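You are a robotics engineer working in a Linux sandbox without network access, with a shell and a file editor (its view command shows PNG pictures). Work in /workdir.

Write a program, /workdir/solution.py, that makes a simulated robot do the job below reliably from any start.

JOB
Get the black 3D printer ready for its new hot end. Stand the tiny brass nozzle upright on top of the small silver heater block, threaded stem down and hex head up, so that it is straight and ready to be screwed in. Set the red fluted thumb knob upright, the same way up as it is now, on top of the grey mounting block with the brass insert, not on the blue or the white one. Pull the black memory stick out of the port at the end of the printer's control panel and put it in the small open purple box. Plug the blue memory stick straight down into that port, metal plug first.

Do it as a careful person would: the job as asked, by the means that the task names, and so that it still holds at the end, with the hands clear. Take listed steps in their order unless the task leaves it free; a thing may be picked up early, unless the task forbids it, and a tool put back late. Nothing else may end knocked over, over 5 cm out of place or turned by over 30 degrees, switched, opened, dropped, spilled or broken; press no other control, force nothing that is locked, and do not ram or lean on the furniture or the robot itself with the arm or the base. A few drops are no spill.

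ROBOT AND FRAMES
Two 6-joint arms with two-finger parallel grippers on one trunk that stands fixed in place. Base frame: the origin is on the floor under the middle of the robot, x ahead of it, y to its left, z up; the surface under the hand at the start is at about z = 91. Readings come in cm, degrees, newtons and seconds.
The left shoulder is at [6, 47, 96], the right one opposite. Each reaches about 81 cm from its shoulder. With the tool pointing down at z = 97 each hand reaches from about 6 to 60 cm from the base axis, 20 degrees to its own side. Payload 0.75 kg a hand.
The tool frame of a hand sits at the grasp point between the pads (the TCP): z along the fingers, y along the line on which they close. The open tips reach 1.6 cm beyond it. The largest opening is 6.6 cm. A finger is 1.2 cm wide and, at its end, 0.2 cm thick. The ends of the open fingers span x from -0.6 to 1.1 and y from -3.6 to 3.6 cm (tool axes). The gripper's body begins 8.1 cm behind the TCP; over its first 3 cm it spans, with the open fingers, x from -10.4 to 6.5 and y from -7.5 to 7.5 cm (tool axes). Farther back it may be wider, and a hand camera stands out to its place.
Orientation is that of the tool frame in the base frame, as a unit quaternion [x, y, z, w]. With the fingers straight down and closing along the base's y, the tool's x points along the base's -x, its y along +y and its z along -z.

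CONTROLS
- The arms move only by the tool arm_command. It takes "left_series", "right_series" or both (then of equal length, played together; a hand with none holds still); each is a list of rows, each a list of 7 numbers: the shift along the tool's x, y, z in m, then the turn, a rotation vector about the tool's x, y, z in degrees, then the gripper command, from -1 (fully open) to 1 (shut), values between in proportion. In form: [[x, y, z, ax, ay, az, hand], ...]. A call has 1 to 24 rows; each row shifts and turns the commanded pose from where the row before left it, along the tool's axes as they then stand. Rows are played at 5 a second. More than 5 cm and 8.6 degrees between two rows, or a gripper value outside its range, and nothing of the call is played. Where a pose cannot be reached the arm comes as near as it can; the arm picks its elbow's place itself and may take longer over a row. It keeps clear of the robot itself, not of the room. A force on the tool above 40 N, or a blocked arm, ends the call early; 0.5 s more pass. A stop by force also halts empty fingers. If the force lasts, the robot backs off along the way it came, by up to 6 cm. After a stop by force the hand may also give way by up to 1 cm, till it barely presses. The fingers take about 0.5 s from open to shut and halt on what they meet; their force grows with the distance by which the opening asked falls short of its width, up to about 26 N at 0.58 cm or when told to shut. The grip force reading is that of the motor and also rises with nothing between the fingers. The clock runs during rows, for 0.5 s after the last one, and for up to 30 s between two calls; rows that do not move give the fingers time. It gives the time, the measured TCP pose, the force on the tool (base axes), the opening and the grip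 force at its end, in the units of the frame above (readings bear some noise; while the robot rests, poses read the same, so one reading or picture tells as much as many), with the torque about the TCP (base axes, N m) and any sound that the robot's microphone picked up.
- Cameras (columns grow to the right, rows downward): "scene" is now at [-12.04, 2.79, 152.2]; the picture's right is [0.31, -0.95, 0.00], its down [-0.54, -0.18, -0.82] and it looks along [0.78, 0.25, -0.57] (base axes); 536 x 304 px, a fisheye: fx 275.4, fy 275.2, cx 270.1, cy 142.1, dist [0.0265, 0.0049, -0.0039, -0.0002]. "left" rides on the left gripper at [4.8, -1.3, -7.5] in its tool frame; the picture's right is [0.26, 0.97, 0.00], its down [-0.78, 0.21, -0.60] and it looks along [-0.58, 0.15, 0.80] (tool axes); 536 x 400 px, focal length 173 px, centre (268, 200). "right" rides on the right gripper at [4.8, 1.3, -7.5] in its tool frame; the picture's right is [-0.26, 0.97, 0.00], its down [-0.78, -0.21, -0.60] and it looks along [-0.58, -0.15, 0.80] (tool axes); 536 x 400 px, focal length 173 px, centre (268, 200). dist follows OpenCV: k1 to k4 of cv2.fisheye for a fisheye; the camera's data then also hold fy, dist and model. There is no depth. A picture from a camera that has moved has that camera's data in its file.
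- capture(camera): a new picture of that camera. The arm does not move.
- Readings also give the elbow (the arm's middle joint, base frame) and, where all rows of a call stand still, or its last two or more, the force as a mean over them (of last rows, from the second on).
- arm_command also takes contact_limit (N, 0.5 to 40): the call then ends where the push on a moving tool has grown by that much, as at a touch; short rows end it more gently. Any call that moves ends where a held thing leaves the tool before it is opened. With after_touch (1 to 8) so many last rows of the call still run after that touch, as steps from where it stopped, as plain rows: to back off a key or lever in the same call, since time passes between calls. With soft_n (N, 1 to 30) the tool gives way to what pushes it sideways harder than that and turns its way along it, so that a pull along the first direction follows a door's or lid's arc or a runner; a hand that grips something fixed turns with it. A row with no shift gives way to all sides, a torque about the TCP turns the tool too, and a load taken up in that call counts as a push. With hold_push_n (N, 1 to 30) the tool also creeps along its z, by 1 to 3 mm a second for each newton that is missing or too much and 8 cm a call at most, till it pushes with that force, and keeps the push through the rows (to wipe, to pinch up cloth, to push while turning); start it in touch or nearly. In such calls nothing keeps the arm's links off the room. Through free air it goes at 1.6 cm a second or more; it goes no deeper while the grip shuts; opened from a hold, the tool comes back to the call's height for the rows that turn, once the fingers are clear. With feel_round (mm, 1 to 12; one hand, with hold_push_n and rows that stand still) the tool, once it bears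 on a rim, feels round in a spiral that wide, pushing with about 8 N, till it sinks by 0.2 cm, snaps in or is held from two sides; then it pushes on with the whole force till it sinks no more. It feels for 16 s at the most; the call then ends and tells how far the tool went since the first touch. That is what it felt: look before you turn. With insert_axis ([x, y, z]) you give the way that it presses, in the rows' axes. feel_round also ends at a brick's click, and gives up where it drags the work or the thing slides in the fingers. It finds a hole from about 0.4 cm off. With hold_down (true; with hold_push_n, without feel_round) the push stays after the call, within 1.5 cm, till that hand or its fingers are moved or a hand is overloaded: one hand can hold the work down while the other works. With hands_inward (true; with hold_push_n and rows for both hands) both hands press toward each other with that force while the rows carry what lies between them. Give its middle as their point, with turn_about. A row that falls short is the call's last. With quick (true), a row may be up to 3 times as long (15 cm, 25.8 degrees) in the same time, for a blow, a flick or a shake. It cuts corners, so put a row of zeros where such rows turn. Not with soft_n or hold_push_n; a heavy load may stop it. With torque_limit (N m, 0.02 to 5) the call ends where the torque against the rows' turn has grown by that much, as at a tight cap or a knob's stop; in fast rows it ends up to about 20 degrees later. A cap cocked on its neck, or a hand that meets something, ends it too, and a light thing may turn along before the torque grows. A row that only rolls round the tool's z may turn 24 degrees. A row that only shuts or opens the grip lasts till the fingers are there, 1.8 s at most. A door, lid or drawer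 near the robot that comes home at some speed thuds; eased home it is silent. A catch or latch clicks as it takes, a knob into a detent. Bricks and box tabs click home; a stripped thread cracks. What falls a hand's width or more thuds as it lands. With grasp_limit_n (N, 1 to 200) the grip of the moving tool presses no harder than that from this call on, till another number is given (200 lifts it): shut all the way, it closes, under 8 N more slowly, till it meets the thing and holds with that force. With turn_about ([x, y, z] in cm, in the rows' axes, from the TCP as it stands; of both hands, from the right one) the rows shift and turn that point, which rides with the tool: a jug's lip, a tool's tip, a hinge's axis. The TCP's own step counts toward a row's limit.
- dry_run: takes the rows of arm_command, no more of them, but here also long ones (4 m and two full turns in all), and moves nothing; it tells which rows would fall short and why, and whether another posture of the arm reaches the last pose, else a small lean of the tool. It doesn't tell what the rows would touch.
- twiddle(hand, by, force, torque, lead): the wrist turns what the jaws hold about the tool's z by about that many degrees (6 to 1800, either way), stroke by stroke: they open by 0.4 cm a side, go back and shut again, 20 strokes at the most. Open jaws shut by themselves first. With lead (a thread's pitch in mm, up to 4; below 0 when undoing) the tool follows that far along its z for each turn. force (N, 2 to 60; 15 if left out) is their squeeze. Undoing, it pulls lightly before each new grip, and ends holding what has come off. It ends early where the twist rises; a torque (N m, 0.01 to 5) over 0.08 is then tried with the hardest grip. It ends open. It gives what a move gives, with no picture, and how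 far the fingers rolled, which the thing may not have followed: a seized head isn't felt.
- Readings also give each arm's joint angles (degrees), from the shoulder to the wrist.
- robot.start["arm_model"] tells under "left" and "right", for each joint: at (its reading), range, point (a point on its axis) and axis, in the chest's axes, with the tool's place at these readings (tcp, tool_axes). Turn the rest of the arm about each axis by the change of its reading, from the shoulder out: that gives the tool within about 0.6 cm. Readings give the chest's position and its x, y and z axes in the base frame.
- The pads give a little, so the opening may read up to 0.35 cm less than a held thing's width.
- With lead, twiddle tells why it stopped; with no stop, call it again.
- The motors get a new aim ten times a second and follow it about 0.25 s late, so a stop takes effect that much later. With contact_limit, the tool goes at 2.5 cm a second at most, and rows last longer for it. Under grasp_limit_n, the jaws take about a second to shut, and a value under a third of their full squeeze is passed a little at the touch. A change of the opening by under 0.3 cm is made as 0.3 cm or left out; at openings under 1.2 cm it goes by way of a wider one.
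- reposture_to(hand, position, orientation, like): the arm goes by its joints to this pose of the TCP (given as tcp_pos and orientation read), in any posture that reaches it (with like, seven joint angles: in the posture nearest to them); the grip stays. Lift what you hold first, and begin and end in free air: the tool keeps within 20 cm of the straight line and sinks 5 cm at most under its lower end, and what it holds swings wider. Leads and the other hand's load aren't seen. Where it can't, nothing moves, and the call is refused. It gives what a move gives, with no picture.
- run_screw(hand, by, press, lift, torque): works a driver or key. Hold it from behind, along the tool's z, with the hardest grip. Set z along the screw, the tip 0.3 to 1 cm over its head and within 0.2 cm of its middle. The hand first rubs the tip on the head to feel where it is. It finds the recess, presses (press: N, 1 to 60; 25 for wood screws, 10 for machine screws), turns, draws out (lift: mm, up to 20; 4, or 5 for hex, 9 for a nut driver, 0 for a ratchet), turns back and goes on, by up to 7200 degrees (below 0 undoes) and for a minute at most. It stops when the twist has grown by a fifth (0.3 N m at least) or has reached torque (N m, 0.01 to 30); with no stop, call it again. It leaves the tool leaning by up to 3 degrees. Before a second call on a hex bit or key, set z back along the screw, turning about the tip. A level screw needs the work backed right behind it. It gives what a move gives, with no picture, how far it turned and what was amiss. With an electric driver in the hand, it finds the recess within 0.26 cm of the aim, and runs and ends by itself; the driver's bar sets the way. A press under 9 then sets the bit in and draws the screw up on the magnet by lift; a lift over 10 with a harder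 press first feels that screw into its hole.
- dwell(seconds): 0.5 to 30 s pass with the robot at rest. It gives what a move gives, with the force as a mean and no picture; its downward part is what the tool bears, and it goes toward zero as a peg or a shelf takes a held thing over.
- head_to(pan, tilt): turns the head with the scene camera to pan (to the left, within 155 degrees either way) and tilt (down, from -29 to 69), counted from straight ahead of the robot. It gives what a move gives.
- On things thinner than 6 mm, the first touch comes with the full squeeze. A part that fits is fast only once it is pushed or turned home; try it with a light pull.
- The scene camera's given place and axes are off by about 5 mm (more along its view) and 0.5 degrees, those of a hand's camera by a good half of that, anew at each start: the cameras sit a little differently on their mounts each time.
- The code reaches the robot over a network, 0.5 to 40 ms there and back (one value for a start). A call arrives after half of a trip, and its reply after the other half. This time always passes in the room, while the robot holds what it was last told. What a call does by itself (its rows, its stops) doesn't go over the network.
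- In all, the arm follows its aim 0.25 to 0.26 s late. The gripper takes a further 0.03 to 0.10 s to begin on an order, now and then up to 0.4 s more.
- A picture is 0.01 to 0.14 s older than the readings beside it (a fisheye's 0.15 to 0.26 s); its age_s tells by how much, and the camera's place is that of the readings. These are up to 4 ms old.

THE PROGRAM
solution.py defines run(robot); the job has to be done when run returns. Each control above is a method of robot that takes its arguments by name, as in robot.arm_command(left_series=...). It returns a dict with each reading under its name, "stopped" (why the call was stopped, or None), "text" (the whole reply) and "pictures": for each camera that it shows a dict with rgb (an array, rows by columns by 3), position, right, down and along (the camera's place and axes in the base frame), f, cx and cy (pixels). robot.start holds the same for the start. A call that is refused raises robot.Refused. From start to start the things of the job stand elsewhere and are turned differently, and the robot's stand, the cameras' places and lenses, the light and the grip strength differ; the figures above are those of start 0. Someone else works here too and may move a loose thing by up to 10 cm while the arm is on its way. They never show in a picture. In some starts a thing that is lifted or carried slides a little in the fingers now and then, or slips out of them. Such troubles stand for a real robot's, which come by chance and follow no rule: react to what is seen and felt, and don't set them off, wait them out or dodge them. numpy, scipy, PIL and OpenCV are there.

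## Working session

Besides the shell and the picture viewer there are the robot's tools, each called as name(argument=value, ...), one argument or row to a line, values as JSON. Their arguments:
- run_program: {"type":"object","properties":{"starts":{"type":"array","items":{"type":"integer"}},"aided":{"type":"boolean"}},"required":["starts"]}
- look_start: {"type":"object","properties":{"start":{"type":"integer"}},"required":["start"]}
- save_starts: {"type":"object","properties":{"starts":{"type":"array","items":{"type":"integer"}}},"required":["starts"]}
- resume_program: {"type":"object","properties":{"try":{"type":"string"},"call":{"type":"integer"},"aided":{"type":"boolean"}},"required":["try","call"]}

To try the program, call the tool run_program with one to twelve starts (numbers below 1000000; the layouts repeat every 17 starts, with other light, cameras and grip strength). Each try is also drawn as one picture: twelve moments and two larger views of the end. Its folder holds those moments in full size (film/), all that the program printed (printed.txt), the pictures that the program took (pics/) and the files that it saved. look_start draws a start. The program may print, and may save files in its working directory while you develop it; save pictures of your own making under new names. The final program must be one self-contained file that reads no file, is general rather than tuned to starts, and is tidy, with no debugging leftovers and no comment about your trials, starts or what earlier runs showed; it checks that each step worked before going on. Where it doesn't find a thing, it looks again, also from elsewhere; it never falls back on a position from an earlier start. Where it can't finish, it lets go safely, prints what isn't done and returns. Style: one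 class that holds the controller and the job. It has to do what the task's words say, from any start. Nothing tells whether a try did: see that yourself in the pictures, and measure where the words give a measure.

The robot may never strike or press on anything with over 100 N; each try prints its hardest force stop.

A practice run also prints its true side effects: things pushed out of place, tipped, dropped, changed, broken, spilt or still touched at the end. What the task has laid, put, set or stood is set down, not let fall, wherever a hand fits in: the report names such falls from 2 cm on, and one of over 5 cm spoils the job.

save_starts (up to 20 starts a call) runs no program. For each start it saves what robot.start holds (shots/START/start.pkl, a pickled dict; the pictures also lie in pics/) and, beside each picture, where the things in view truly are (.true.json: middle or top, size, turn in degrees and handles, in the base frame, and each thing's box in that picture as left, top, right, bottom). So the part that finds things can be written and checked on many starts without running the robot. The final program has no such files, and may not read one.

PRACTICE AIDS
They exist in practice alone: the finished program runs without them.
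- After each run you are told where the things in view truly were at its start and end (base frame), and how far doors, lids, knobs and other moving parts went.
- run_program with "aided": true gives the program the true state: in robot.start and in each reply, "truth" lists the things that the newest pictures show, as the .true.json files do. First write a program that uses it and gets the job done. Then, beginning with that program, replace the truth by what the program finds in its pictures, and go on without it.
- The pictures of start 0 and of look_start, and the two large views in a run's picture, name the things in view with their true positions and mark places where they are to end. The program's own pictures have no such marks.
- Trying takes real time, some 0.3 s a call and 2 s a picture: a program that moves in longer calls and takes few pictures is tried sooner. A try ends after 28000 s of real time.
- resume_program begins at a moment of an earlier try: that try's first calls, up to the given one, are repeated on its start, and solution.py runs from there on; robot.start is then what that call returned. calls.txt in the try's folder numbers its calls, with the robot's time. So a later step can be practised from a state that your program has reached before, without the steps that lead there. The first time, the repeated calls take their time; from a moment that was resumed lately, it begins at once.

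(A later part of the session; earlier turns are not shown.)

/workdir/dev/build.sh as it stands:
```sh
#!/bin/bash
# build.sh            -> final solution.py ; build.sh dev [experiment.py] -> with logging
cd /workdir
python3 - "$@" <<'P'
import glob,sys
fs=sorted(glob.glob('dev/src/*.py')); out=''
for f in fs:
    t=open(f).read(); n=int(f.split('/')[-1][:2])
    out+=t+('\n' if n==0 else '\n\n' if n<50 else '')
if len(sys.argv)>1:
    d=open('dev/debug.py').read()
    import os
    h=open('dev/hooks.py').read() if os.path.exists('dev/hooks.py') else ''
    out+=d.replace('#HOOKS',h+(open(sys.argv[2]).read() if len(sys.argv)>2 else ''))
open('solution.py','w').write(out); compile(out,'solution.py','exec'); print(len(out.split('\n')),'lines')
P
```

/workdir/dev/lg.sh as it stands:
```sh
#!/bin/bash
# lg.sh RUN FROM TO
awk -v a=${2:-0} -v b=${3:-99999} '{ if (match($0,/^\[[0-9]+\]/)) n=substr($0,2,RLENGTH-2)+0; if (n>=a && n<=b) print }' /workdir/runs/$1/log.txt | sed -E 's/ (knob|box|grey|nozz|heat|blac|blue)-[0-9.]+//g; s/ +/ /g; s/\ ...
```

```bash
cd /workdir && W=230 dev/lg.sh 017_start31 28 100; echo; W=230 dev/lg.sh 017_start20 100 135; echo;  W=230 dev/lg.sh 017_start30 45 85
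```

```text
[29] view right F prin-0.85 nozz*0.96[0.36 -0.08 -0.01]
[30] settled [-0.01 0. -1.27 -0.93 0.82 -0.06] tip [35.61 -5.99 93.1] F [-7.9, -10.8, -2.3] w 1.92
[31] sank 0.99 of 1.02 tip [35.53 -6.02 92.11] F [-4.7, -5.4, 2.2] w 1.92 None
[32] sank 0.33 of 0.28 tip [35.53 -6.03 91.78] F [-6.7, -9.4, 0.1] w 1.92 None
[36] load True slid [0.01 -0.04 -0.03 0.18 0.42 -0.1] err [0.29 -0.23 -0.08] tilt 1.2 1
[36] view right prin-0.85 grey*0.81[0.35 -0.24 0.01] heat*0.74[0.36 -0.24 0.04]
[37] STOP stopped in row 3 (right hand): the force on the tool passed its limit at 40 N (the readings are from after the stop); the commanded pose is now the measured one clock: 81.8
[39] load True slid [0.01 -0.02 -0.02 0.2 0.32 -0.12] err [0.33 -0.25 -0.08] tilt 2.4 3
[39] view right prin-0.85 grey*0.81[0.3 -0.24 0.] heat*0.65[0.24 -0.25 0.04]
[40] find heater 0.65
[42] load True slid [0.01 0.01 -0. 0.09 0.11 -0.08] err [0.26 -0.27 -0.08] tilt 1.5 1
[42] view right prin-0.85 grey*0.81[0.3 -0.25 0.01] heat*0.65[0.25 -0.24 0.04]
[44] load True slid [0. 0.02 0. 0.02 -0.09 -0.05] err [0.26 -0.27 -0.04] tilt 1.5 1
[44] view right prin-0.85 grey*0.81[0.3 -0.25 0.01] heat*0.65[0.27 -0.24 0.03]
[46] load True slid [-0.06 -0.03 -0.08 0.2 0.2 -0.09] err [0.22 -0.26 0.] tilt 8.3 10
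[46] view right prin*0.85[0.09 -0.21] grey*0.81[0.31 -0.25 0.01] heat*0.66[0.26 -0.25 0.04]
[48] load True slid [0.06 0.02 0.05 -0.03 0.2 -0.02] err [0.25 -0.23 -0.06] tilt 0.7 1
[48] view right prin-0.85 grey*0.81[0.31 -0.25 0.01] heat*0.74[0.27 -0.26 0.04]
[50] load True slid [-0. 0.01 -0. 0.04 -0.05 -0.06] err [0.2 -0.27 -0.05] tilt 2.1 3
[50] view right prin-0.85 grey*0.81[0.32 -0.25 0.01] heat*0.74[0.28 -0.26 0.03]
[51] settled [-0.1 -0.02 -0.81 -0.28 1.09 -0.11] tip [61.23 -19.95 93.57] F [-1.4, -1.7, 4.3] w 0.68
[52] sank 0.76 of 0.71 tip [61.24 -19.97 92.8] F [-11.1, -5.6, 1.5] w 0.68 None
[53] sank 0.00 of 0.20 tip [61.26 -19.96 92.8] F [2.3, 2.0, 8.7] w 0.68 None
[53] lowered nozzle c[60.8, -19.8, 93.1] tilt 2 yaw 78.0 z[92.1, 94.1]
[56] view right prin-0.85 grey*0.81[0.32 -0.23 0.02] nozz*0.95[0.22 -0.26 0.02] heat*0.74[0.3 -0.24 0.03]
[56] == stands nozzle True nozzle c[60.9, -19.8, 93.1] tilt 0 yaw 78.0 z[92.1, 94.1]
[56] == stands knob False knob c[36.4, -13.9, 92.0] tilt 0 yaw 28.0 z[91.0, 93.0]
[56] ==== stand
[56] plan knob right 1.2 z [0.35 0.32 -0.88] xz -0.5 -> [0.27 0.39 -0.88]
[59] view right F prin*0.85[0.11 -0.2] knob*0.93[0.29 -0.11 -0.02] box*0.93[0.24 -0.15 0.03]
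[61] view right F prin-0.85 knob*0.94[0.29 -0.12 -0.02] box*0.93[0.24 -0.15 0.03] blue*0.85[0.45 -0.13 0.07]
[62] settled [-0.08 -0.14 -1.2 -1.68 1.06 0.36] tip [36.89 -13.77 92.63] F [-2.5, -0.3, 6.0] w 5.08
[63] sank 1.19 of 0.95 tip [36.9 -13.89 91.43] F [-7.0, -6.4, -0.1] w 5.08 None
[67] load True slid [-0.02 -0.02 -0.03 0.03 -0.7 0.01] err [0.33 -0.25 0.01] tilt 0.6 1
[67] view right prin-0.85 blue*0.85[0.44 -0.14 0.07] grey*0.81[0.31 -0.24 0.02] nozz*0.95[0.23 -0.26 0.01]
[68] STOP stopped in row 3 (right hand): the force on the tool passed its limit at 40 N (the readings are from after the stop); the commanded pose is now the measured one clock: 127.7
[70] load True slid [-0. -0. -0.01 0.06 -0.43 0.01] err [0.27 -0.22 -0.01] tilt 3.4 2
[70] view right prin-0.85 nozz*0.95[0.23 -0.26 0.04] heat*0.74[0.31 -0.25 0.02]
[73] settled [0.01 0.05 -0.76 0.31 0.19 -0.53] tip [59.83 -14.09 94.19] F [-29.3, -14.6, -7.2] w 3.65
[74] sank 0.27 of 0.66 tip [60.01 -14.15 93.92] F [-4.6, -1.5, 3.2] w 3.65 None
[75] sank 0.17 of 0.20 tip [60.01 -14.16 93.75] F [-3.4, -0.5, 4.0] w 3.65 None
[76] sank 0.25 of 0.20 tip [59.94 -14.16 93.49] F [-27.9, -13.3, -4.3] w 3.65 None
[77] sank -0.00 of 0.20 tip [59.95 -14.16 93.49] F [-7.8, -3.7, 3.8] w 3.65 None
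[77] lowered knob c[59.5, -14.1, 94.0] tilt 1 yaw 41.0 z[93.0, 95.1]
[80] view right F prin-0.85 knob*0.93[0.31 -0.35 0.12] blue*0.85[0.45 -0.16 0.06] nozz*0.95[0.24 -0.27 0.04] heat*0.74[0.3 -0.27 0.02]
[80] == stands knob True knob c[59.5, -14.0, 94.0] tilt 0 yaw 41.0 z[93.0, 95.0]
[80] == stowed black stick False black stick c[46.0, -29.6, 99.1] tilt 0 yaw -180.0 z[96.5, 101.7]
[80] ==== stow
[80] plan black stick right 4.4 z [0.31 0. -0.95] xz -0.3 -> [0.4 -0.43 -0.81]
[82] STOP stopped in row 6 (right hand): the force on the tool passed its limit at 40 N (the readings are from after the stop); the commanded pose is now the measured one clock: 145.0
[83] STOP stopped in row 4 (right hand): the force on the tool passed its limit at 40 N (the readings are from after the stop); the commanded pose is now the measured one clock: 146.3
[83] PRINT Trouble: the arm met something.
[83] File "solution.py", line 1808, in attempt
 return action(*things)
 File "solution.py", line 1879, in g
 r = f(self, *a, **k)
 File "solution.py", line 1693, in stow
 self.unplug(arm, stick, grip)
 ~~~~~~~~~~~^^^^^^^^^^^^^^^^^^
 File "solution.py", line 1643, in unplug
 self.over_port(arm, grip)
 ~~~~~~~~~~~~~~^^^^^^^^^^^
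 File "solution.py", line 1638, in over_port
 self.travel(arm, above(arm, self.seat() @ grip, HOVER))
 ~~~~~~~~~~~^^^^^^^^^^^^^^^^^^^^^^^^^^^^^^^^^^^^^^^^^^^^
 File "solution.py", line 1879, in g
 r = f(self, *a, **k)
 File "solution.py", line 1298, in travel
 raise RuntimeError("the arm met something")
RuntimeError: the arm met something

[83] == stowed black stick False black stick c[46.0, -29.6, 99.1] tilt 0 yaw -180.0 z[96.5, 101.7]
[83] ==== stow
[83] plan black stick right 4.4 z [0.31 0. -0.95] xz -0.3 -> [0.4 -0.43 -0.81]
[86] view right prin*0.87[0.08 -0.23] knob*0.93[0.33 -0.33 0.02] grey*0.81[0.31 -0.27 0.02] nozz*0.95[0.22 -0.29 0.03] heat*0.74[0.28 -0.29 0.03]
[89] settled [0.03 0.09 -1.14 -1.26 1.55 -0.07] tip [46.23 -29.95 100.97] F [-4.7, -3.2, 0.7] w 3.54
[90] sank 0.89 of 0.89 tip [46.38 -29.95 100.07] F [-14.9, -7.2, -7.5] w 3.54 None
[91] sank 0.08 of 0.25 tip [46.42 -29.93 99.99] F [-7.8, -3.5, 0.8] w 3.54 None
[92] sank 0.11 of 0.17 tip [46.46 -29.89 99.88] F [-7.9, -4.6, 0.6] w 3.54 None
[93] ==== pull
[94] sank -0.50 of -0.80 tip [46.41 -29.88 100.35] F [6.6, 3.6, -3.5] w 0.78 None
[95] sank -0.87 of -0.80 tip [46.31 -29.86 101.22] F [7.3, 1.8, -4.3] w 0.78 None
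[96] sank -0.75 of -0.80 tip [46.17 -29.94 101.97] F [2.9, 1.7, -7.7] w 0.78 None
[99] load True slid [0.06 0.05 0.02 -0.29 -0.06 0.25] err [0.31 -0.22 0.05] tilt 54.1 54
[99] view right prin*0.87[0.08 -0.24] knob*0.93[0.32 -0.33 0.02] box*0.93[0.21 -0.18 0.03] grey*0.81[0.3 -0.27 0.02] nozz*0.95[0.24 -0.28 -0.01] heat*0.74[0.27 -0.29 0.03]

[100] view left F prin-0.92 blue*0.87[-0.1 -0.31 0.07]
[101] settled [-0.08 0.11 -0.9 0.64 0.84 0.09] tip [44.87 21.86 92.29] F [-2.4, 1.6, 3.7] w 2.87
[102] sank 0.60 of 0.65 tip [44.86 21.9 91.69] F [-1.9, 1.4, 4.5] w 2.87 None
[103] sank 0.27 of 0.30 tip [44.78 21.96 91.42] F [1.3, -0.7, 6.3] w 2.87 None
[105] ==== hand_over
[106] load True slid [0. 0.02 0. 0. 0.04 0.04] err [-0.13 -0.32 0.04] tilt 89.9 90
[106] view left prin*0.92[-0.42 -0.36] nozz*0.97[-0.28 -0.36 -0.01] heat*0.82[-0.29 -0.31 0.04]
[112] load True slid [-0.03 -0.08 0.01 0.07 -0.19 -0.03] err [-0.14 -0.2 0.03] tilt 50.0 51
[112] view left prin-0.92 box*0.95[-0.32 -0.3 0.03]
[113] view right prin-0.92 blue*0.94[-0.2 -0.23 0.06]
[115] load True slid [0. -0.02 0.02 -0.04 -0.55 -0.05] err [-0.11 -0.18 0.04] tilt 49.4 51
[115] view left prin-0.92 box*0.95[-0.29 -0.3 0.03]
[116] view right prin-0.92 blue*0.94[-0.15 -0.23 0.05]
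[117] settled [0.11 0.04 -0.9 -0.52 -0.1 0.14] tip [34.47 9.53 105.65] F [-10.2, -19.0, -7.2] w 4.41
[118] sank 0.12 of 0.65 tip [34.65 9.79 105.54] F [-3.7, -6.4, 0.6] w 4.41 None
[120] glided [-0.03 0.16 -0.46 -0.34 0.18 0.05] tip [33.26 7.08 109.51] F [10.4, 20.1, 4.8] w 1.99 
[120] PRINT Trouble: the fingers missed the blue stick.
[120] Traceback (most recent call last):
 File "solution.py", line 1808, in attempt
 return action(*things)
 File "solution.py", line 1879, in g
 r = f(self, *a, **k)
 File "solution.py", line 1801, in plug
 self.hand_over(giver, taker, grip, meetings)
 ~~~~~~~~~~~~~~^^^^^^^^^^^^^^^^^^^^^^^^^^^^^^
 File "solution.py", line 1879, in g
 r = f(self, *a, **k)
 File "solution.py", line 1726, in hand_over
 self.grasp(taker, stick, pose, grip, 0.9)
 ~~~~~~~~~~^^^^^^^^^^^^^^^^^^^^^^^^^^^^^^^
 File "solution.py", line 1491, in grasp
 raise RuntimeError(f"the fingers missed the {thing.name}")
RuntimeError: the fingers missed the blue stick

[120] ==== plug
[122] ==== hand_over
[123] load True slid [0.02 0.01 0.02 -0.03 -0.5 0.03] err [-0.07 -0.24 0.02] tilt 48.7 50
[123] view left prin-0.92 box*0.95[-0.28 -0.3 0.03]
[128] load True slid [-0.04 -0.01 -0.01 0.02 -0.15 0.15] err [-0.12 -0.22 -0.03] tilt 49.9 51
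[128] view left prin-0.92
[129] view right prin-0.92 blue*0.91[-0.14 -0.27 -0.]
[131] load True slid [-0. 0. 0.01 -0.08 -0.31 0.02] err [-0.11 -0.23 0.07] tilt 49.6 51
[131] view left prin-0.92
[132] view right prin-0.92 blue*0.91[-0.14 -0.3 0.05]
[133] settled [-0.04 0.13 -0.92 -0.8 0.14 0.16] tip [34.22 3.47 105.47] F [-7.1, -15.5, -3.6] w 4.41
[134] sank 0.59 of 0.67 tip [34.33 3.69 104.88] F [-7.7, -15.2, -5.4] w 4.41 None
[135] sank 0.17 of 0.33 tip [34.31 3.73 104.71] F [-5.1, -10.4, -1.2] w 4.41 None

[45] load True slid [0.04 0.06 0.01 -0.08 0.61 -0.02] err [-0.3 -0.14 -0.23] tilt 12.8 14
[45] view left prin-0.80 knob*0.95[-0.3 0.18 -0.] grey*0.85[-0.24 0.2 0.] heat*0.75[-0.28 0.12 0.04]
[47] load True slid [-0.01 -0.03 -0.01 0.16 0.09 -0.] err [-0.25 -0.08 -0.29] tilt 0.5 1
[47] view left prin-0.80 knob*0.95[-0.3 0.19 -0.] heat*0.75[-0.29 0.12 0.04]
[49] load True slid [0.02 0.05 -0.01 -0.02 0.35 -0.04] err [-0.16 0. -0.22] tilt 2.6 4
[49] view left prin-0.80 knob*0.95[-0.3 0.19 -0.] heat*0.75[-0.3 0.13 0.04]
[51] settled [-0.06 -0. -0.92 0.9 0.76 0.26] tip [41.71 13.01 93.32] F [1.1, -1.3, 4.6] w 0.61
[52] sank 0.85 of 0.82 tip [41.52 13.06 92.46] F [-7.6, 5.8, 1.5] w 0.61 None
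[53] sank 0.15 of 0.20 tip [41.51 13.07 92.32] F [-4.6, 3.6, 3.0] w 0.61 None
[54] sank 0.11 of 0.20 tip [41.53 13.12 92.21] F [-1.1, 0.8, 5.2] w 0.61 None
[55] sank 0.01 of 0.20 tip [41.53 13.12 92.2] F [-11.6, 11.0, 1.6] w 0.61 None
[55] lowered nozzle c[41.9, 13.0, 93.1] tilt 2 yaw -20.0 z[92.1, 94.1]
[58] view left F prin*0.81[-0.32 0.12] knob*0.95[-0.3 0.2 0.] nozz*0.96[-0.35 0.15 -0.01] heat*0.75[-0.4 0.14 0.03]
[58] == stands nozzle False nozzle c[44.8, 15.8, 91.4] tilt 84 yaw -44.0 z[90.6, 92.1]
[58] ==== stand
[58] plan nozzle left 4.4 z [0.32 0.51 -0.8] xz 0.6 -> [0.75 0.11 -0.66]
[61] view left F prin-0.81 knob*0.96[-0.31 0.19 0.] blue*0.93[-0.32 0.18 0.07] grey*0.85[-0.26 0.21 0.] nozz*0.97[-0.35 0.13 -0.02] heat*0.75[-0.4 0.13 0.03]
[63] view left F prin-0.81 knob*0.96[-0.31 0.18 0.] blue*0.93[-0.33 0.16 0.08] grey*0.85[-0.27 0.19 0.] nozz*0.97[-0.35 0.11 -0.02] heat*0.75[-0.39 0.12 0.01]
[64] settled [0.04 0.06 -1.17 1.21 0.83 -0.29] tip [44.4 15.84 92.82] F [-6.4, 10.8, 0.7] w 1.92
[65] sank 1.05 of 0.92 tip [44.22 15.83 91.78] F [-8.2, 11.8, -0.5] w 1.92 None
[66] sank 0.05 of 0.12 tip [44.22 15.82 91.73] F [-8.9, 12.6, 0.8] w 1.92 None
[69] glided [-0.12 -0.27 0.02 -0.07 -0.14 0.01] tip [43.06 14.06 95.9] F [-12.7, 21.4, -5.1] w 1.90 
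[69] PRINT Trouble: the fingers missed the nozzle.
[69] File "solution.py", line 1622, in stand
 arm = self.holder(thing) or self.fetch(thing, grips_of(thing.name), lambda: self.goals_on(stand, goals),
 ~~~~~~~~~~^^^^^^^^^^^^^^^^^^^^^^^^^^^^^^^^^^^^^^^^^^^^^^^^^^^^^^^^^^^^^^^^^^
 self.arms.values())
 ^^^^^^^^^^^^^^^^^^^
 File "solution.py", line 1464, in fetch
 self.grasp(arm, thing, place.pose, plan.grip, plan.width)
 ~~~~~~~~~~^^^^^^^^^^^^^^^^^^^^^^^^^^^^^^^^^^^^^^^^^^^^^^^
 File "solution.py", line 1491, in grasp
 raise RuntimeError(f"the fingers missed the {thing.name}")
RuntimeError: the fingers missed the nozzle

[69] ==== unload
[69] find nozzle 0.50
[71] view left F prin-0.81 knob*0.96[-0.33 0.18 -0.] blue*0.93[-0.33 0.15 0.06] grey*0.85[-0.28 0.2 -0.] nozz*0.88[-0.4 0.15 -0.01] heat*0.41[-0.76 0.75 0.05]
[71] == stands nozzle False nozzle c[46.6, 18.4, 91.4] tilt 84 yaw -44.0 z[90.6, 92.1]
[71] ==== stand
[71] find heater 0.41
[73] view left prin*0.81[-0.35 0.12] knob*0.96[-0.35 0.17 -0.] box*0.91[-0.25 0.06 0.02] blue*0.93[-0.34 0.15 0.06] grey*0.85[-0.3 0.2 -0.01] nozz*0.88[-0.4 0.14 -0.01] heat*0.46[-1.05 0.72 0.05]
[75] view left F prin-0.81 knob*0.96[-0.35 0.17 0.] blue*0.93[-0.34 0.15 0.06] grey*0.85[-0.3 0.2 -0.] nozz*0.88[-0.4 0.14 -0.02]
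[77] view scene prin*0.81[-0.35 0.12] knob*0.96[-0.34 0.18 0.] box*0.91[-0.24 0.07 0.02] blue*0.93[-0.34 0.16 0.06] grey*0.85[-0.29 0.21 -0.01] heat*0.59[-0.26 0.09 0.05]
[79] view left prin*0.81[-0.34 0.11] knob*0.96[-0.34 0.18 0.] blue*0.93[-0.33 0.16 0.07] grey*0.85[-0.28 0.2 -0.01] nozz*0.96[-0.39 0.15 -0.02] heat*0.72[-0.26 0.09 0.05]
[81] view left F prin-0.81 knob*0.96[-0.33 0.18 0.] blue*0.93[-0.33 0.16 0.07] grey*0.85[-0.28 0.21 -0.01] nozz*0.96[-0.38 0.15 -0.02] heat*0.72[-0.27 0.11 0.05]
[83] view left F prin*0.81[-0.34 0.11] knob*0.96[-0.34 0.18 0.01] box*0.91[-0.24 0.07 0.02] nozz*0.96[-0.37 0.16 -0.03] heat*0.79[-0.28 0.12 0.05]
```

```bash
cd /workdir && cat dev/src/40_reach.py
```

```text
# ---------------------------------------------------------------- reach, room and grips

PAD = np.array((0.36, 0.0, 1.6))                             # middle of the fingers' ends, in the tool frame
TIP = block((-0.6, 1.1), (0, 0.25), (1.2, 1.6))              # what bears at a finger's end; more than shows
SLACK = np.array((0.12, 1.15, 0.25, 0.15, 0.15, 0.15)) * DEG  # half the band in which friction holds a joint
DROOP = np.array((0, 0.95, 0.0, 0, 0, 0)) * DEG              # middle of that band
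HOVER = 7.0                                                  # how far off the hand looks before it closes in
LIFT = 2.5                                                   # how much of that way is straight up
NEAR = 1.0                                                   # how much of it is left to the shoulder alone
GAP = 1.1                                                    # how much wider than a thing the fingers open


def make_arm(start, hand):
    arm = arm_geometry(start, hand)
    arm.errors, arm.palm = arm_errors(), palm_shape(hand)
    arm.finger_points, arm.palm_points = scatter([solid(TIP), *fingers_shape(0.0)[::2]], 0.55), scatter(arm.palm, 1.6)
    arm.play, arm.grip, arm.load = np.zeros(6), -1.0, None
    arm.home = np.array((-np.sign(arm.shoulder[1]) * 15, -28, 106, 0, 100, 0)) * DEG
    return arm


def arm_shape(arm):
    """The hand and the two long links as they stand."""
    frames = true_frames(arm, arm.joints)
    links = [moved([solid(block((-4.5, 4.5), (-4.5, 4.5), (-3, length + 3)))], frames[i])[0]
             for i, length in ((1, arm.upper), (2, arm.fore))]
    return moved(fingers_shape(round(arm.width, 2)) + arm.palm, frames[-1]) + links


def room(arm, joints, widths, obstacles, floor=None):
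    """The least room to spare (cm) around an arm, for each of a stack of postures.

    With a floor, the arm's load counts too, and all of it has to stay above that height.
    """
    frames = true_frames(arm, joints)
    finger = arm.finger_points + np.reshape(widths, (-1, 1, 1)) / 2 * Y
    parts = [(apply(frames[-1], points), 0.1 + 0.05 * (PAD[2] - points[..., 2]))
             for points in (finger, finger * (1, -1, 1), arm.palm_points)]
    for i, skip in ((1, 5), (2, 1)):
        parts.append((np.linspace(frames[i][:, :3, 3], frames[i + 1][:, :3, 3], 11, axis=1)[:, skip:], 5.0))
    if arm.load and floor:
        parts.append((apply(frames[-1] @ arm.load.pose, arm.load.thing.body[0].points), 0.3))
    spare = [(distance(obstacles, points.reshape(-1, 3), 7.5 if np.ndim(wanted) == 0 else 3.5)
              .reshape(points.shape[:2]) - wanted).min(1) for points, wanted in parts]
    if floor:
        spare += [points[..., 2].min(1) - floor for points, _ in parts]
    return np.min(spare, 0)


def effort(arm, joints):
    """How awkward postures are for an arm; inf where they are impossible."""
    _, _, elbow, forearm, wrist, roll = np.moveaxis(joints, -1, 0) / DEG
    poses, corners = true_frames(arm, joints)[-1], np.vstack([part.points for part in arm.palm])
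    lowest = (poses[..., 2, :3] @ corners.T).min(-1) + poses[..., 2, 3] - BENCH
    with np.errstate(invalid="ignore"):
        fine = (((joints > arm.limits[:, 0] + 5 * DEG) & (joints < arm.limits[:, 1] - 5 * DEG)).all(-1)
                & (elbow > 17) & (wrist > 14) & (lowest > 0.7))
    cost = ((np.maximum(55 - elbow, 0) / 25) ** 2 + (np.maximum(35 - wrist, 0) / 15) ** 2 + (forearm / 70) ** 2
            + (roll / 130) ** 2 + (np.maximum(2.5 - lowest, 0) / 1.2) ** 2)
    return np.where(fine, cost, np.inf)


def sweep(joints, others):
    """About how far (cm) the hand swings between postures."""
    return (np.abs(np.subtract(others, joints)) * (60, 60, 40, 20, 22, 10)).sum(-1)


def radius_of(arm, joints):
    return norm((forward(arm, joints)[..., :3, 3] - arm.shoulder)[..., :2])


def raised(arm, joints, height):
    """Readings with the hand lifted by the shoulder alone, which near the bench is straight up."""
    return joints - np.multiply.outer(height / radius_of(arm, joints), (0, 1, 0, 0, 0, 0))


def above(arm, poses, height, slant=0.0):
    """Readings on the way to or from tool poses: straight up at first, then back so that the camera sees the place.

    With a slant, the hand also draws back the way its fingers point, as beside a wall.
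    """
    poses = poses.copy()
    poses[..., :2, 3] -= np.expand_dims(slant, -1) * np.clip(height - NEAR, 0, LIFT) * poses[..., :2, 2]
    if height <= LIFT:
        return raised(arm, readings_for(arm, poses), height)
    poses[..., :3, 3] += LIFT * Z + (height - LIFT) * unit(Z - poses[..., :3, 2] - 0.6 * poses[..., :3, 0])
    return readings_for(arm, poses)


def ease(arm, poses, widths, obstacles, slants=0.0):
    """What it costs an arm to work at each tool pose, and to come and go there; inf where it cannot."""
    cost, tightest = effort(arm, readings_for(arm, poses)), np.ones(len(poses))
    for height in (0, NEAR, LIFT, (LIFT + HOVER) / 2, HOVER):
        joints = above(arm, poses, height, slants)
        live = np.isfinite(cost + effort(arm, joints))
        if live.any():
            tightest[live] = np.minimum(tightest[live], room(arm, joints[live], widths[live], obstacles))
        cost[~live | (tightest < -0.15)] = np.inf
    return cost + 3 * (1 - tightest) ** 2


def pinch(points, yaws, leans, depth):
    """Tool poses that close about points, from every yaw and lean (degrees), with the tips depth beyond them."""
    poses = (turn("z", np.array(yaws)[:, None] * DEG) @ turn("y", (180 - np.array(leans)) * DEG)
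             @ shift(*depth * Z - PAD)).reshape(-1, 4, 4)
    return np.concatenate([shift(*point) @ poses for point in points])


def choices(poses, cost=0.0, width=0.0, slant=0.0):
    """A stack of poses, each with a cost and, for grips, the width held and the slant of the way there."""
    zeros = np.zeros(len(poses))
    return SimpleNamespace(poses=poses, cost=cost + zeros, width=width + zeros, slant=slant + zeros)


def grips_of(name):
    """The ways to hold a thing, as tool poses in its frame."""
    if name == "nozzle":
        poses = pinch([(0, 0, 1.35)], range(0, 360, 10), range(-140, 141, 7), 0.55)
        corner = (1 - np.cos(6 * np.arctan2(poses[:, 1, 1], poses[:, 0, 1]) + np.pi)) / 2
        cost = 0.3 * corner + (np.arcsin(poses[:, 2, 0]) / DEG + 20) ** 2 / 40 ** 2
        shy = poses @ shift(z=-0.2)
        shy[:, :3, 3] -= 0.38 * np.sign(poses[:, 2, :1]) * poses[:, :3, 0]
        return choices(np.concatenate([poses, shy]), np.r_[cost, cost + 0.8], 0.85, np.repeat((0, 1), len(poses)))
    if name == "knob":
        poses = pinch([(0, 0, 0.55)], range(0, 360, 15), range(-56, 57, 7), 0.35)
        return choices(poses, (np.arcsin(poses[:, 2, 0]) / DEG + 10) ** 2 / 45 ** 2, 4.0)
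    along = (4.2,) if name == "black stick" else (1.7, 2.0, 3.2)
    poses = pinch([(0, 0, z) for z in along], range(0, 360, 90), range(-180, 180, 6), 0.9)
    return choices(poses, 0.0, np.where(np.abs(poses[:, 0, 1]) > 0.5, 1.8, 0.9))


def tail_grips():
    """The ways to push or pull a stick: by its wide faces, from behind."""
    poses = pinch([(0, 0, 3.9)], (0, 180), range(-36, 37, 6), 0.6)
    return choices(poses, (np.arcsin(poses[:, 2, 0]) / DEG + 15) ** 2 / 25 ** 2, 0.9)


def sharing(grips, arm, other, grip):
    """Those of an arm's grips that leave room for another arm to take the thing by a grip."""
    fingers = [solid(np.vstack([shut.points, wide.points])) for shut, wide in zip(fingers_shape(0.8), fingers_shape(4.4))]
    finger = arm.finger_points + grips.width[:, None, None] / 2 * Y
    points = np.concatenate([finger, finger * (1, -1, 1), np.tile(arm.palm_points, (len(finger), 1, 1))], 1)
    gaps = distance(moved(fingers + other.palm, grip), apply(grips.poses, points).reshape(-1, 3))
    spare = (gaps.reshape(len(points), -1) - 0.2 * (PAD[2] - points[..., 2])).min(1)
    return select(choices(grips.poses, grips.cost + 25 * np.maximum(0.6 - spare, 0) ** 2, grips.width), spare > 0.1)


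def fitting(grips, pose):
    """The grips that close level and from above on a thing at a pose, raised clear of the bench."""
    tools = pose @ grips.poses
    tools[:, 2, 3] += np.maximum(BENCH + 0.08 - apply(tools, TIP)[..., 2].min(1), 0)
    return select(choices(invert(pose) @ tools, grips.cost, grips.width, grips.slant),
                  (np.abs(tools[:, 2, 1]) < 0.1) & (tools[:, 2, 2] < -0.5))


def upright(height):
    """Goals for a thing that is to stand on the middle of another, turned any way."""
    return choices(shift(z=height) @ turn("z", np.arange(0, 360, 10) * DEG))


def laid(thing, height, headings):
    """Goals for a stick that is to be laid down plug first, the flatter the better."""
    poses, costs = [], []
    for slope, roll in itertools.product(range(0, 61, 6), range(0, 360, 90)):
        pose = turn("y", (90 - slope) * DEG) @ turn("z", roll * DEG)
        pose = shift(-2.55, 0, height - apply(pose, thing.body[0].points)[:, 2].min()) @ pose
        poses.append(turn("z", np.array(headings) * DEG) @ pose)
        costs += [(slope / 22) ** 2] * len(headings)
    return choices(np.concatenate(poses), np.array(costs))


def grounded(thing, pose):
    """A thing's pose, shifted so that it rests at the origin."""
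    return shift(*-pose[:2, 3], -apply(pose, thing.body[0].points)[:, 2].min()) @ pose


def on(pose, goals):
    """Goals given in a frame, in the base frame."""
    return choices(pose @ goals.poses, goals.cost)
```

```bash
cd /workdir && W=230 dev/lg.sh 017_start30 24 46; W=230 dev/lg.sh 017_start30 84 112; ls runs/017_start30 runs/017_start30/pics | head -90; cat runs/017_start30/printed.txt
```

```text
[25] find heater 0.00
[27] load True slid [-0.04 -0.01 -0.04 0.28 -0.05 -0.04] err [-0.45 0.06 0.08] tilt 13.6 14
[27] view left prin-0.77 knob*0.92[-0.41 0.15 -0.] box*0.85[-0.29 0.06 0.02] blue*0.84[-0.4 0.14 0.06] grey*0.81[-0.37 0.18 0.]
[29] load True slid [-0.04 -0.03 -0.03 0.15 -0.2 -0.02] err [-0.36 0.09 0.02] tilt 13.3 13
[29] view left prin*0.80[-0.44 0.1] blue*0.85[-0.4 0.13 0.06] heat*0.44[-1.03 -0.02 0.05]
[31] view scene prin*0.80[-0.42 0.09] knob*0.92[-0.4 0.14 -0.] box*0.85[-0.29 0.06 0.02] blue*0.85[-0.39 0.13 0.06] grey*0.81[-0.36 0.17 -0.] heat*0.53[-0.33 0.07 0.05]
[33] load False slid [0. 0. 0. -0. -0. 0.] err [-0.21 -0.15 -0.45] tilt 22.4 24
[33] view left prin-0.80 box*0.91[-0.28 0.05 0.02] grey*0.81[-0.34 0.16 0.]
[36] view right prin*0.80[-0.36 0.12] knob*0.92[-0.35 0.17 -0.] grey*0.81[-0.3 0.2 0.]
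[39] load True slid [-0.11 0.07 -0.14 -0.08 -0.26 -0.02] err [-0.11 -0.12 -0.31] tilt 13.6 14
[39] view left prin-0.80 knob*0.92[-0.34 0.18 -0.] box*0.91[-0.22 0.07 0.02] grey*0.81[-0.29 0.21 0.] heat*0.58[-0.28 0.12 0.05]
[41] load True slid [-0.02 0.02 -0.04 -0.03 0.16 -0.01] err [-0.17 -0.01 -0.27] tilt 13.5 14
[41] view left prin-0.80 knob*0.92[-0.31 0.18 -0.01] box*0.91[-0.21 0.06 0.02] blue*0.88[-0.32 0.16 0.06] heat*0.69[-0.27 0.11 0.05]
[43] load True slid [-0.01 -0.01 -0.01 0.07 0.01 0.01] err [-0.13 0.16 -0.29] tilt 13.4 14
[43] view left prin*0.80[-0.31 0.11] blue*0.88[-0.3 0.17 0.06] heat*0.70[-0.27 0.12 0.05]
[45] load True slid [0.04 0.06 0.01 -0.08 0.61 -0.02] err [-0.3 -0.14 -0.23] tilt 12.8 14
[45] view left prin-0.80 knob*0.95[-0.3 0.18 -0.] grey*0.85[-0.24 0.2 0.] heat*0.75[-0.28 0.12 0.04]
[87] view left prin-0.81 knob*0.96[-0.33 0.18 0.01] blue*0.93[-0.31 0.17 0.07] nozz*0.96[-0.35 0.16 -0.04]
[89] view left prin-0.81 knob*0.96[-0.32 0.2 0.02] blue*0.93[-0.3 0.19 0.07] nozz*0.96[-0.34 0.18 -0.04]
[90] settled [-0.1 0.09 -1.13 1.12 1.01 0.08] tip [46.4 18.55 92.76] F [2.6, -2.9, 5.5] w 1.94
[91] sank 0.92 of 0.88 tip [46.4 18.57 91.84] F [-4.5, 6.1, 2.9] w 1.94 None
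[92] sank 0.30 of 0.21 tip [46.37 18.59 91.54] F [-3.3, 5.2, 1.5] w 1.94 None
[96] load True slid [-0.05 -0.04 0. 0.02 0.57 -0.07] err [-0.3 0.1 0.11] tilt 0.4 5
[96] view left prin-0.81 grey*0.85[-0.26 0.2 -0.] heat*0.79[-0.26 0.13 0.05]
[98] load True slid [0.01 -0.03 0.01 0.03 0.62 -0.05] err [-0.31 0.08 0.14] tilt 2.7 2
[98] view left prin-0.81
[99] settled [0. 0.05 -1.14 0.99 1.22 -0.01] tip [41.98 12.92 94.14] F [4.2, -1.1, 6.1] w 0.80
[100] sank 1.00 of 1.04 tip [41.87 12.96 93.14] F [5.3, -2.3, 7.6] w 0.80 None
[101] sank 0.01 of 0.20 tip [41.85 12.96 93.13] F [-17.2, 10.0, 2.6] w 0.80 None
[101] lowered nozzle c[42.1, 12.7, 93.1] tilt 4 yaw -113.0 z[92.1, 94.2]
[104] view left prin-0.81 grey*0.85[-0.24 0.14 -0.01] nozz*0.91[-0.2 0.09 0.08] heat*0.79[-0.26 0.09 0.05]
[104] == stands nozzle True nozzle c[42.0, 12.8, 93.1] tilt 0 yaw -113.0 z[92.1, 94.1]
[104] == stands knob False knob c[52.7, 15.8, 92.0] tilt 0 yaw 8.0 z[91.0, 93.0]
[104] ==== stand
[104] plan knob left 3.1 z [0.27 -0.61 -0.74] xz -0.7 -> [0.51 -0.44 -0.74]
[108] view left prin-0.81 knob*0.96[-0.28 0.13 0.02] box*0.91[-0.21 0.02 0.02] grey*0.85[-0.23 0.14 -0.01] nozz*0.91[-0.21 0.1 0.05]
[110] view left prin-0.81 knob*0.96[-0.27 0.12 0.02] grey*0.85[-0.21 0.13 -0.01] nozz*0.91[-0.22 0.09 0.02] heat*0.79[-0.24 0.08 0.06]
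[111] settled [-0.06 0.12 -0.93 0.6 1.03 0.02] tip [52.58 15.59 92.5] F [1.3, 0.4, 4.3] w 5.09
[112] sank 0.90 of 0.68 tip [52.33 15.55 91.61] F [-2.1, -0.1, 3.4] w 5.09 None
runs/017_start30:
calls.txt
film
film.png
log.pkl
log.txt
pics
printed.txt
solution.py
state.pkl

runs/017_start30/pics:
000_left.json
000_left.png
000_right.json
000_right.png
000_scene.json
000_scene.png
005_scene.json
005_scene.png
008_right.json
008_right.png
010_right.json
010_right.png
014_left.json
014_left.png
017_left.json
017_left.png
019_left.json
019_left.png
023_left.json
023_left.png
026_left.json
026_left.png
034_left.json
034_left.png
037_left.json
037_left.png
039_scene.json
039_scene.png
042_left.json
042_left.png
047_right.json
047_right.png
052_left.json
052_left.png
054_left.json
054_left.png
057_left.json
057_left.png
059_left.json
059_left.png
062_left.json
062_left.png
064_left.json
064_left.png
075_left.json
075_left.png
078_left.json
078_left.png
080_left.json
080_left.png
090_left.json
090_left.png
092_left.json
092_left.png
094_left.json
094_left.png
097_scene.json
097_scene.png
099_left.json
099_left.png
101_left.json
101_left.png
104_left.json
104_left.png
109_left.json
109_left.png
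111_left.json
111_left.png
119_left.json
119_left.png
121_left.json
121_left.png
128_left.json
128_left.png
133_left.json
133_left.png
135_left.json
135_left.png
Trouble: the fingers missed the nozzle.
The printer is ready.
calls 234 pics 62 clock 419 real 664 cpu 49
```

```bash
cd /workdir && cat dev/mont.py; sed -n 55,95p runs/017_start30/calls.txt | cut -c1-150; cat dev/replay.py; ls runs/017_start30/film
```

```text
import sys,cv2,numpy as np,glob,os
def mont(files,out,cols=2,scale=1.5,crop=None):
    ims=[]
    for f in files:
        a=cv2.imread(f) if isinstance(f,str) else f
        if crop: a=a[crop[1]:crop[3],crop[0]:crop[2]]
        a=cv2.resize(a,None,fx=scale,fy=scale,interpolation=cv2.INTER_CUBIC)
        if isinstance(f,str): cv2.putText(a,os.path.basename(f)[:-4],(3,14),0,0.5,(0,255,255),1)
        ims.append(a)
    H=max(a.shape[0] for a in ims);W=max(a.shape[1] for a in ims)
    ims=[cv2.copyMakeBorder(a,0,H-a.shape[0]+2,0,W-a.shape[1]+2,cv2.BORDER_CONSTANT) for a in ims]
    while len(ims)%cols: ims.append(ims[0]*0)
    cv2.imwrite(out,np.vstack([np.hstack(ims[i:i+cols]) for i in range(0,len(ims),cols)]))
if __name__=='__main__':
    # dir cols scale crop|- ids...
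    d,cols,scale,crop=sys.argv[1:5]
    fs=[]
    for i in sys.argv[5:]:
        fs+=sorted(glob.glob(f'{d}/pics/{i}*.png'))
    mont(fs,'/workdir/v/m.png',int(cols),float(scale),None if crop=='-' else [int(x) for x in crop.split(',')])
55 121.2 s arm_command
56 122.5 s arm_command
57 125.0 s arm_command
58 125.0 s capture
59 126.6 s arm_command
60 129.4 s arm_command
61 129.5 s capture
62 131.3 s arm_command
63 131.3 s capture
64 132.7 s arm_command
65 134.2 s arm_command
66 135.1 s arm_command
67 136.4 s arm_command
68 137.8 s arm_command
69 139.7 s arm_command
70 144.2 s arm_command
71 144.2 s capture
72 146.5 s arm_command
73 146.5 s capture
74 149.5 s arm_command
75 149.5 s capture
76 154.1 s arm_command
77 154.1 s capture
78 158.9 s arm_command
79 158.9 s capture
80 162.0 s arm_command
81 162.0 s capture
82 166.4 s arm_command
83 166.4 s capture
84 168.2 s arm_command
85 173.7 s arm_command
86 175.2 s arm_command
87 175.2 s capture
88 177.1 s arm_command
89 177.1 s capture
90 178.7 s arm_command
91 180.2 s arm_command
92 181.1 s arm_command
93 182.4 s arm_command
94 184.8 s arm_command
95 189.2 s arm_command
# exec(open('/workdir/dev/replay.py').read()); job = replay(rundir, stop_view=None)
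exec(open('/workdir/dev/lib.py').read())
_cwd=os.getcwd(); os.makedirs('/tmp/rp',exist_ok=True); os.chdir('/tmp/rp')
exec(open('/workdir/dev/debug.py').read().replace('#HOOKS',open('/workdir/dev/hooks.py').read() if os.path.exists('/workdir/dev/hooks.py') else ''))
os.chdir(_cwd)
class Done(BaseException): pass
def load(d):
    start,log=pickle.load(open(d+'/log.pkl','rb'))
    for _,_,r in log:
        for p in r.get('pictures',{}).values():
            if p['rgb'].ndim<3: p['rgb']=cv2.imdecode(p['rgb'],1)
    return start,log
class Fake:
    class Refused(Exception): pass
    def __init__(s,d,stop=None):
        s.start,s.log=load(d); s.i=0; s.last=s.start; s.stop=stop; s.job=None
    def __getattr__(s,n):
        def f(**k):
            if s.i>=len(s.log) or (s.stop is not None and s.i>=s.stop): raise Done()
            if n=='capture':
                while s.log[s.i][0]!='capture':
                    s.last=s.log[s.i][2]; s.job.note(s.last); s.i+=1
                    if s.i>=len(s.log): raise Done()
                if s.log[s.i][1]!=k: print('replay diverged at',s.i); raise Done()
            elif s.log[s.i][0]=='capture': return s.last
            r=s.log[s.i][2]; s.i+=1
            if n!='capture': s.last=r
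            return r
        return f
IMG={}
def _keep(s,v,*a): IMG[id(v)]=v.image; v.call=len(LOG)
wrap('study',_keep)
def replay(d,stop=None,fn=None,echo=False):
    global TXT
    LOG.clear(); TRUTH.clear(); IMG.clear(); TXT=sys.stdout if echo else open('/tmp/rp/log.txt','w')
    fk=Fake(d,stop); job=Job(Spy(fk)); fk.job=job
    try: (fn or Job.run)(job)
    except Done: pass
    for v in job.views: v.image=IMG[id(v)]
    return job
def views(d):
    start,log=load(d); out=[]
    for s in pickle.load(open(d+'/state.pkl','rb')):
        r=log[s['call']-1][2] if s['call'] else start
        v=make_view(s['camera'],r['pictures'][s['camera']]); vars(v).update(s); out.append(v)
    return out
00_0s.png
01_31s.png
02_51s.png
03_76s.png
04_98s.png
05_125s.png
06_154s.png
07_185s.png
08_233s.png
09_296s.png
10_351s.png
11_419s.png
```

```bash
cd /workdir && python3 dev/mont.py runs/017_start30 3 3 170,130,370,300 026 037 042 062 064 075 078 080 090
```

```text
(no output)
```

View /workdir/v/m.png

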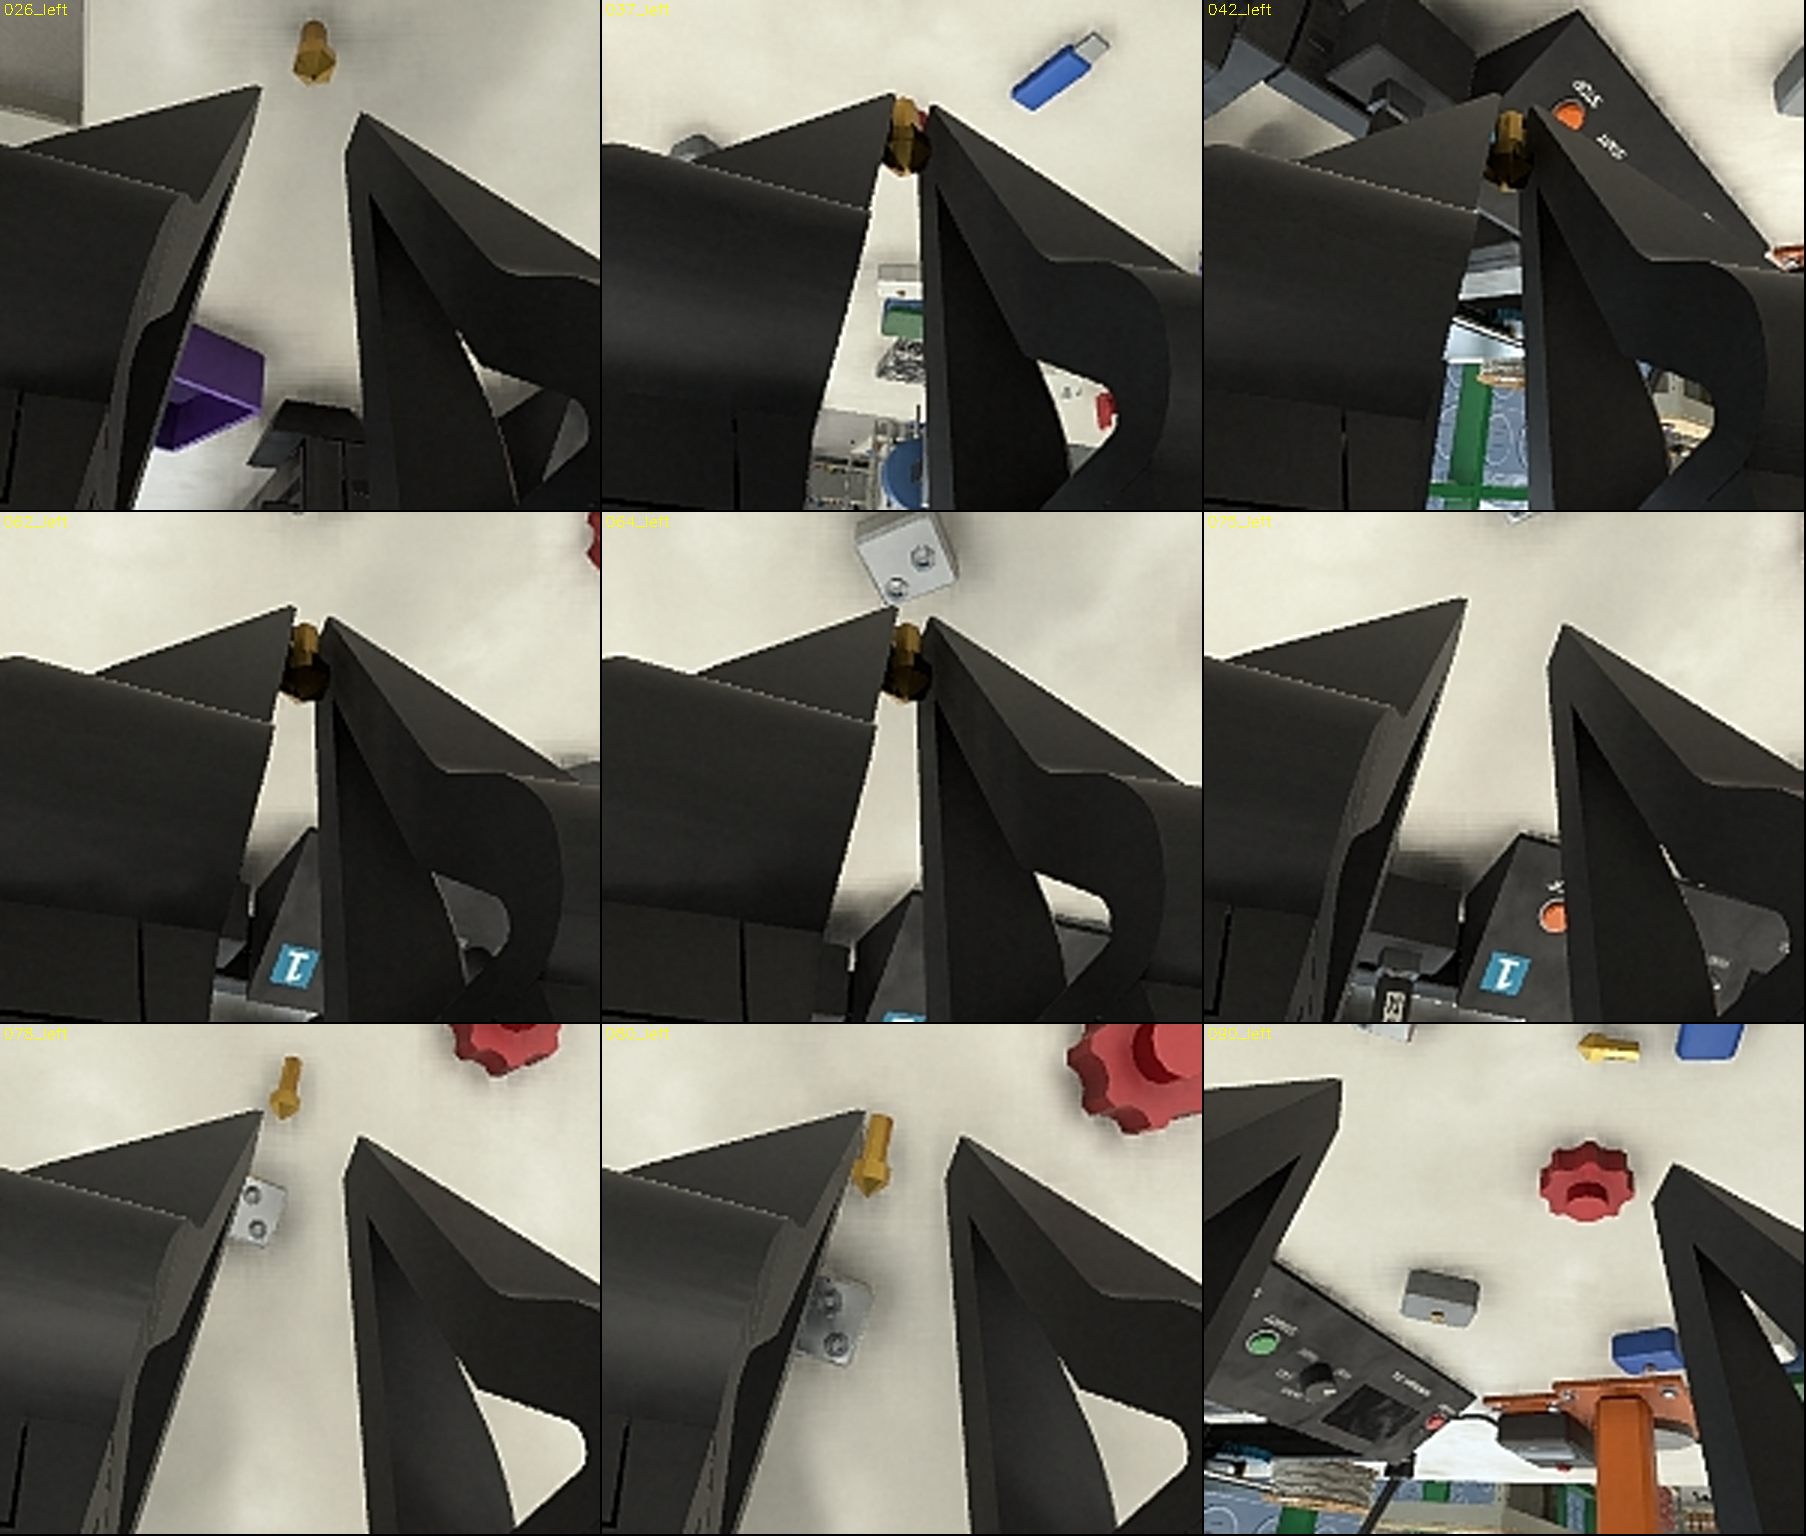

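```bash
cd /workdir && dev/build.sh dev && cat dev/sum.py
```

```text
1939 lines
import sys,glob,pickle,re,numpy as np
for d in sorted(sum([glob.glob('/workdir/runs/'+a+'*') for a in sys.argv[1:]],[])):
    L=open(d+'/log.txt').read(); S=pickle.load(open(d+'/state.pkl','rb')); T=S[-1]['truth']
    if 'printer' not in T: print(d[14:],'unaided', L.count('==== pull')-1); continue
    c=lambda a,b,k='centre':(np.array(T[a]['centre'])-T[b][k]).round(1).tolist() if a in T and b in T else None
    print(d[14:],'noz',c('nozzle','heater'),T['nozzle']['tilt'],'knob',c('knob','grey block'),T['knob']['tilt'],'black',c('black stick','box'),T['black stick']['tilt'],'blue',c('blue stick','printer','top'),T['blue stick']['tilt'],T['blue stick']['yaw'],'rim',L.count('==== pull')-1,'trouble',L.count('PRINT Trouble'))
```

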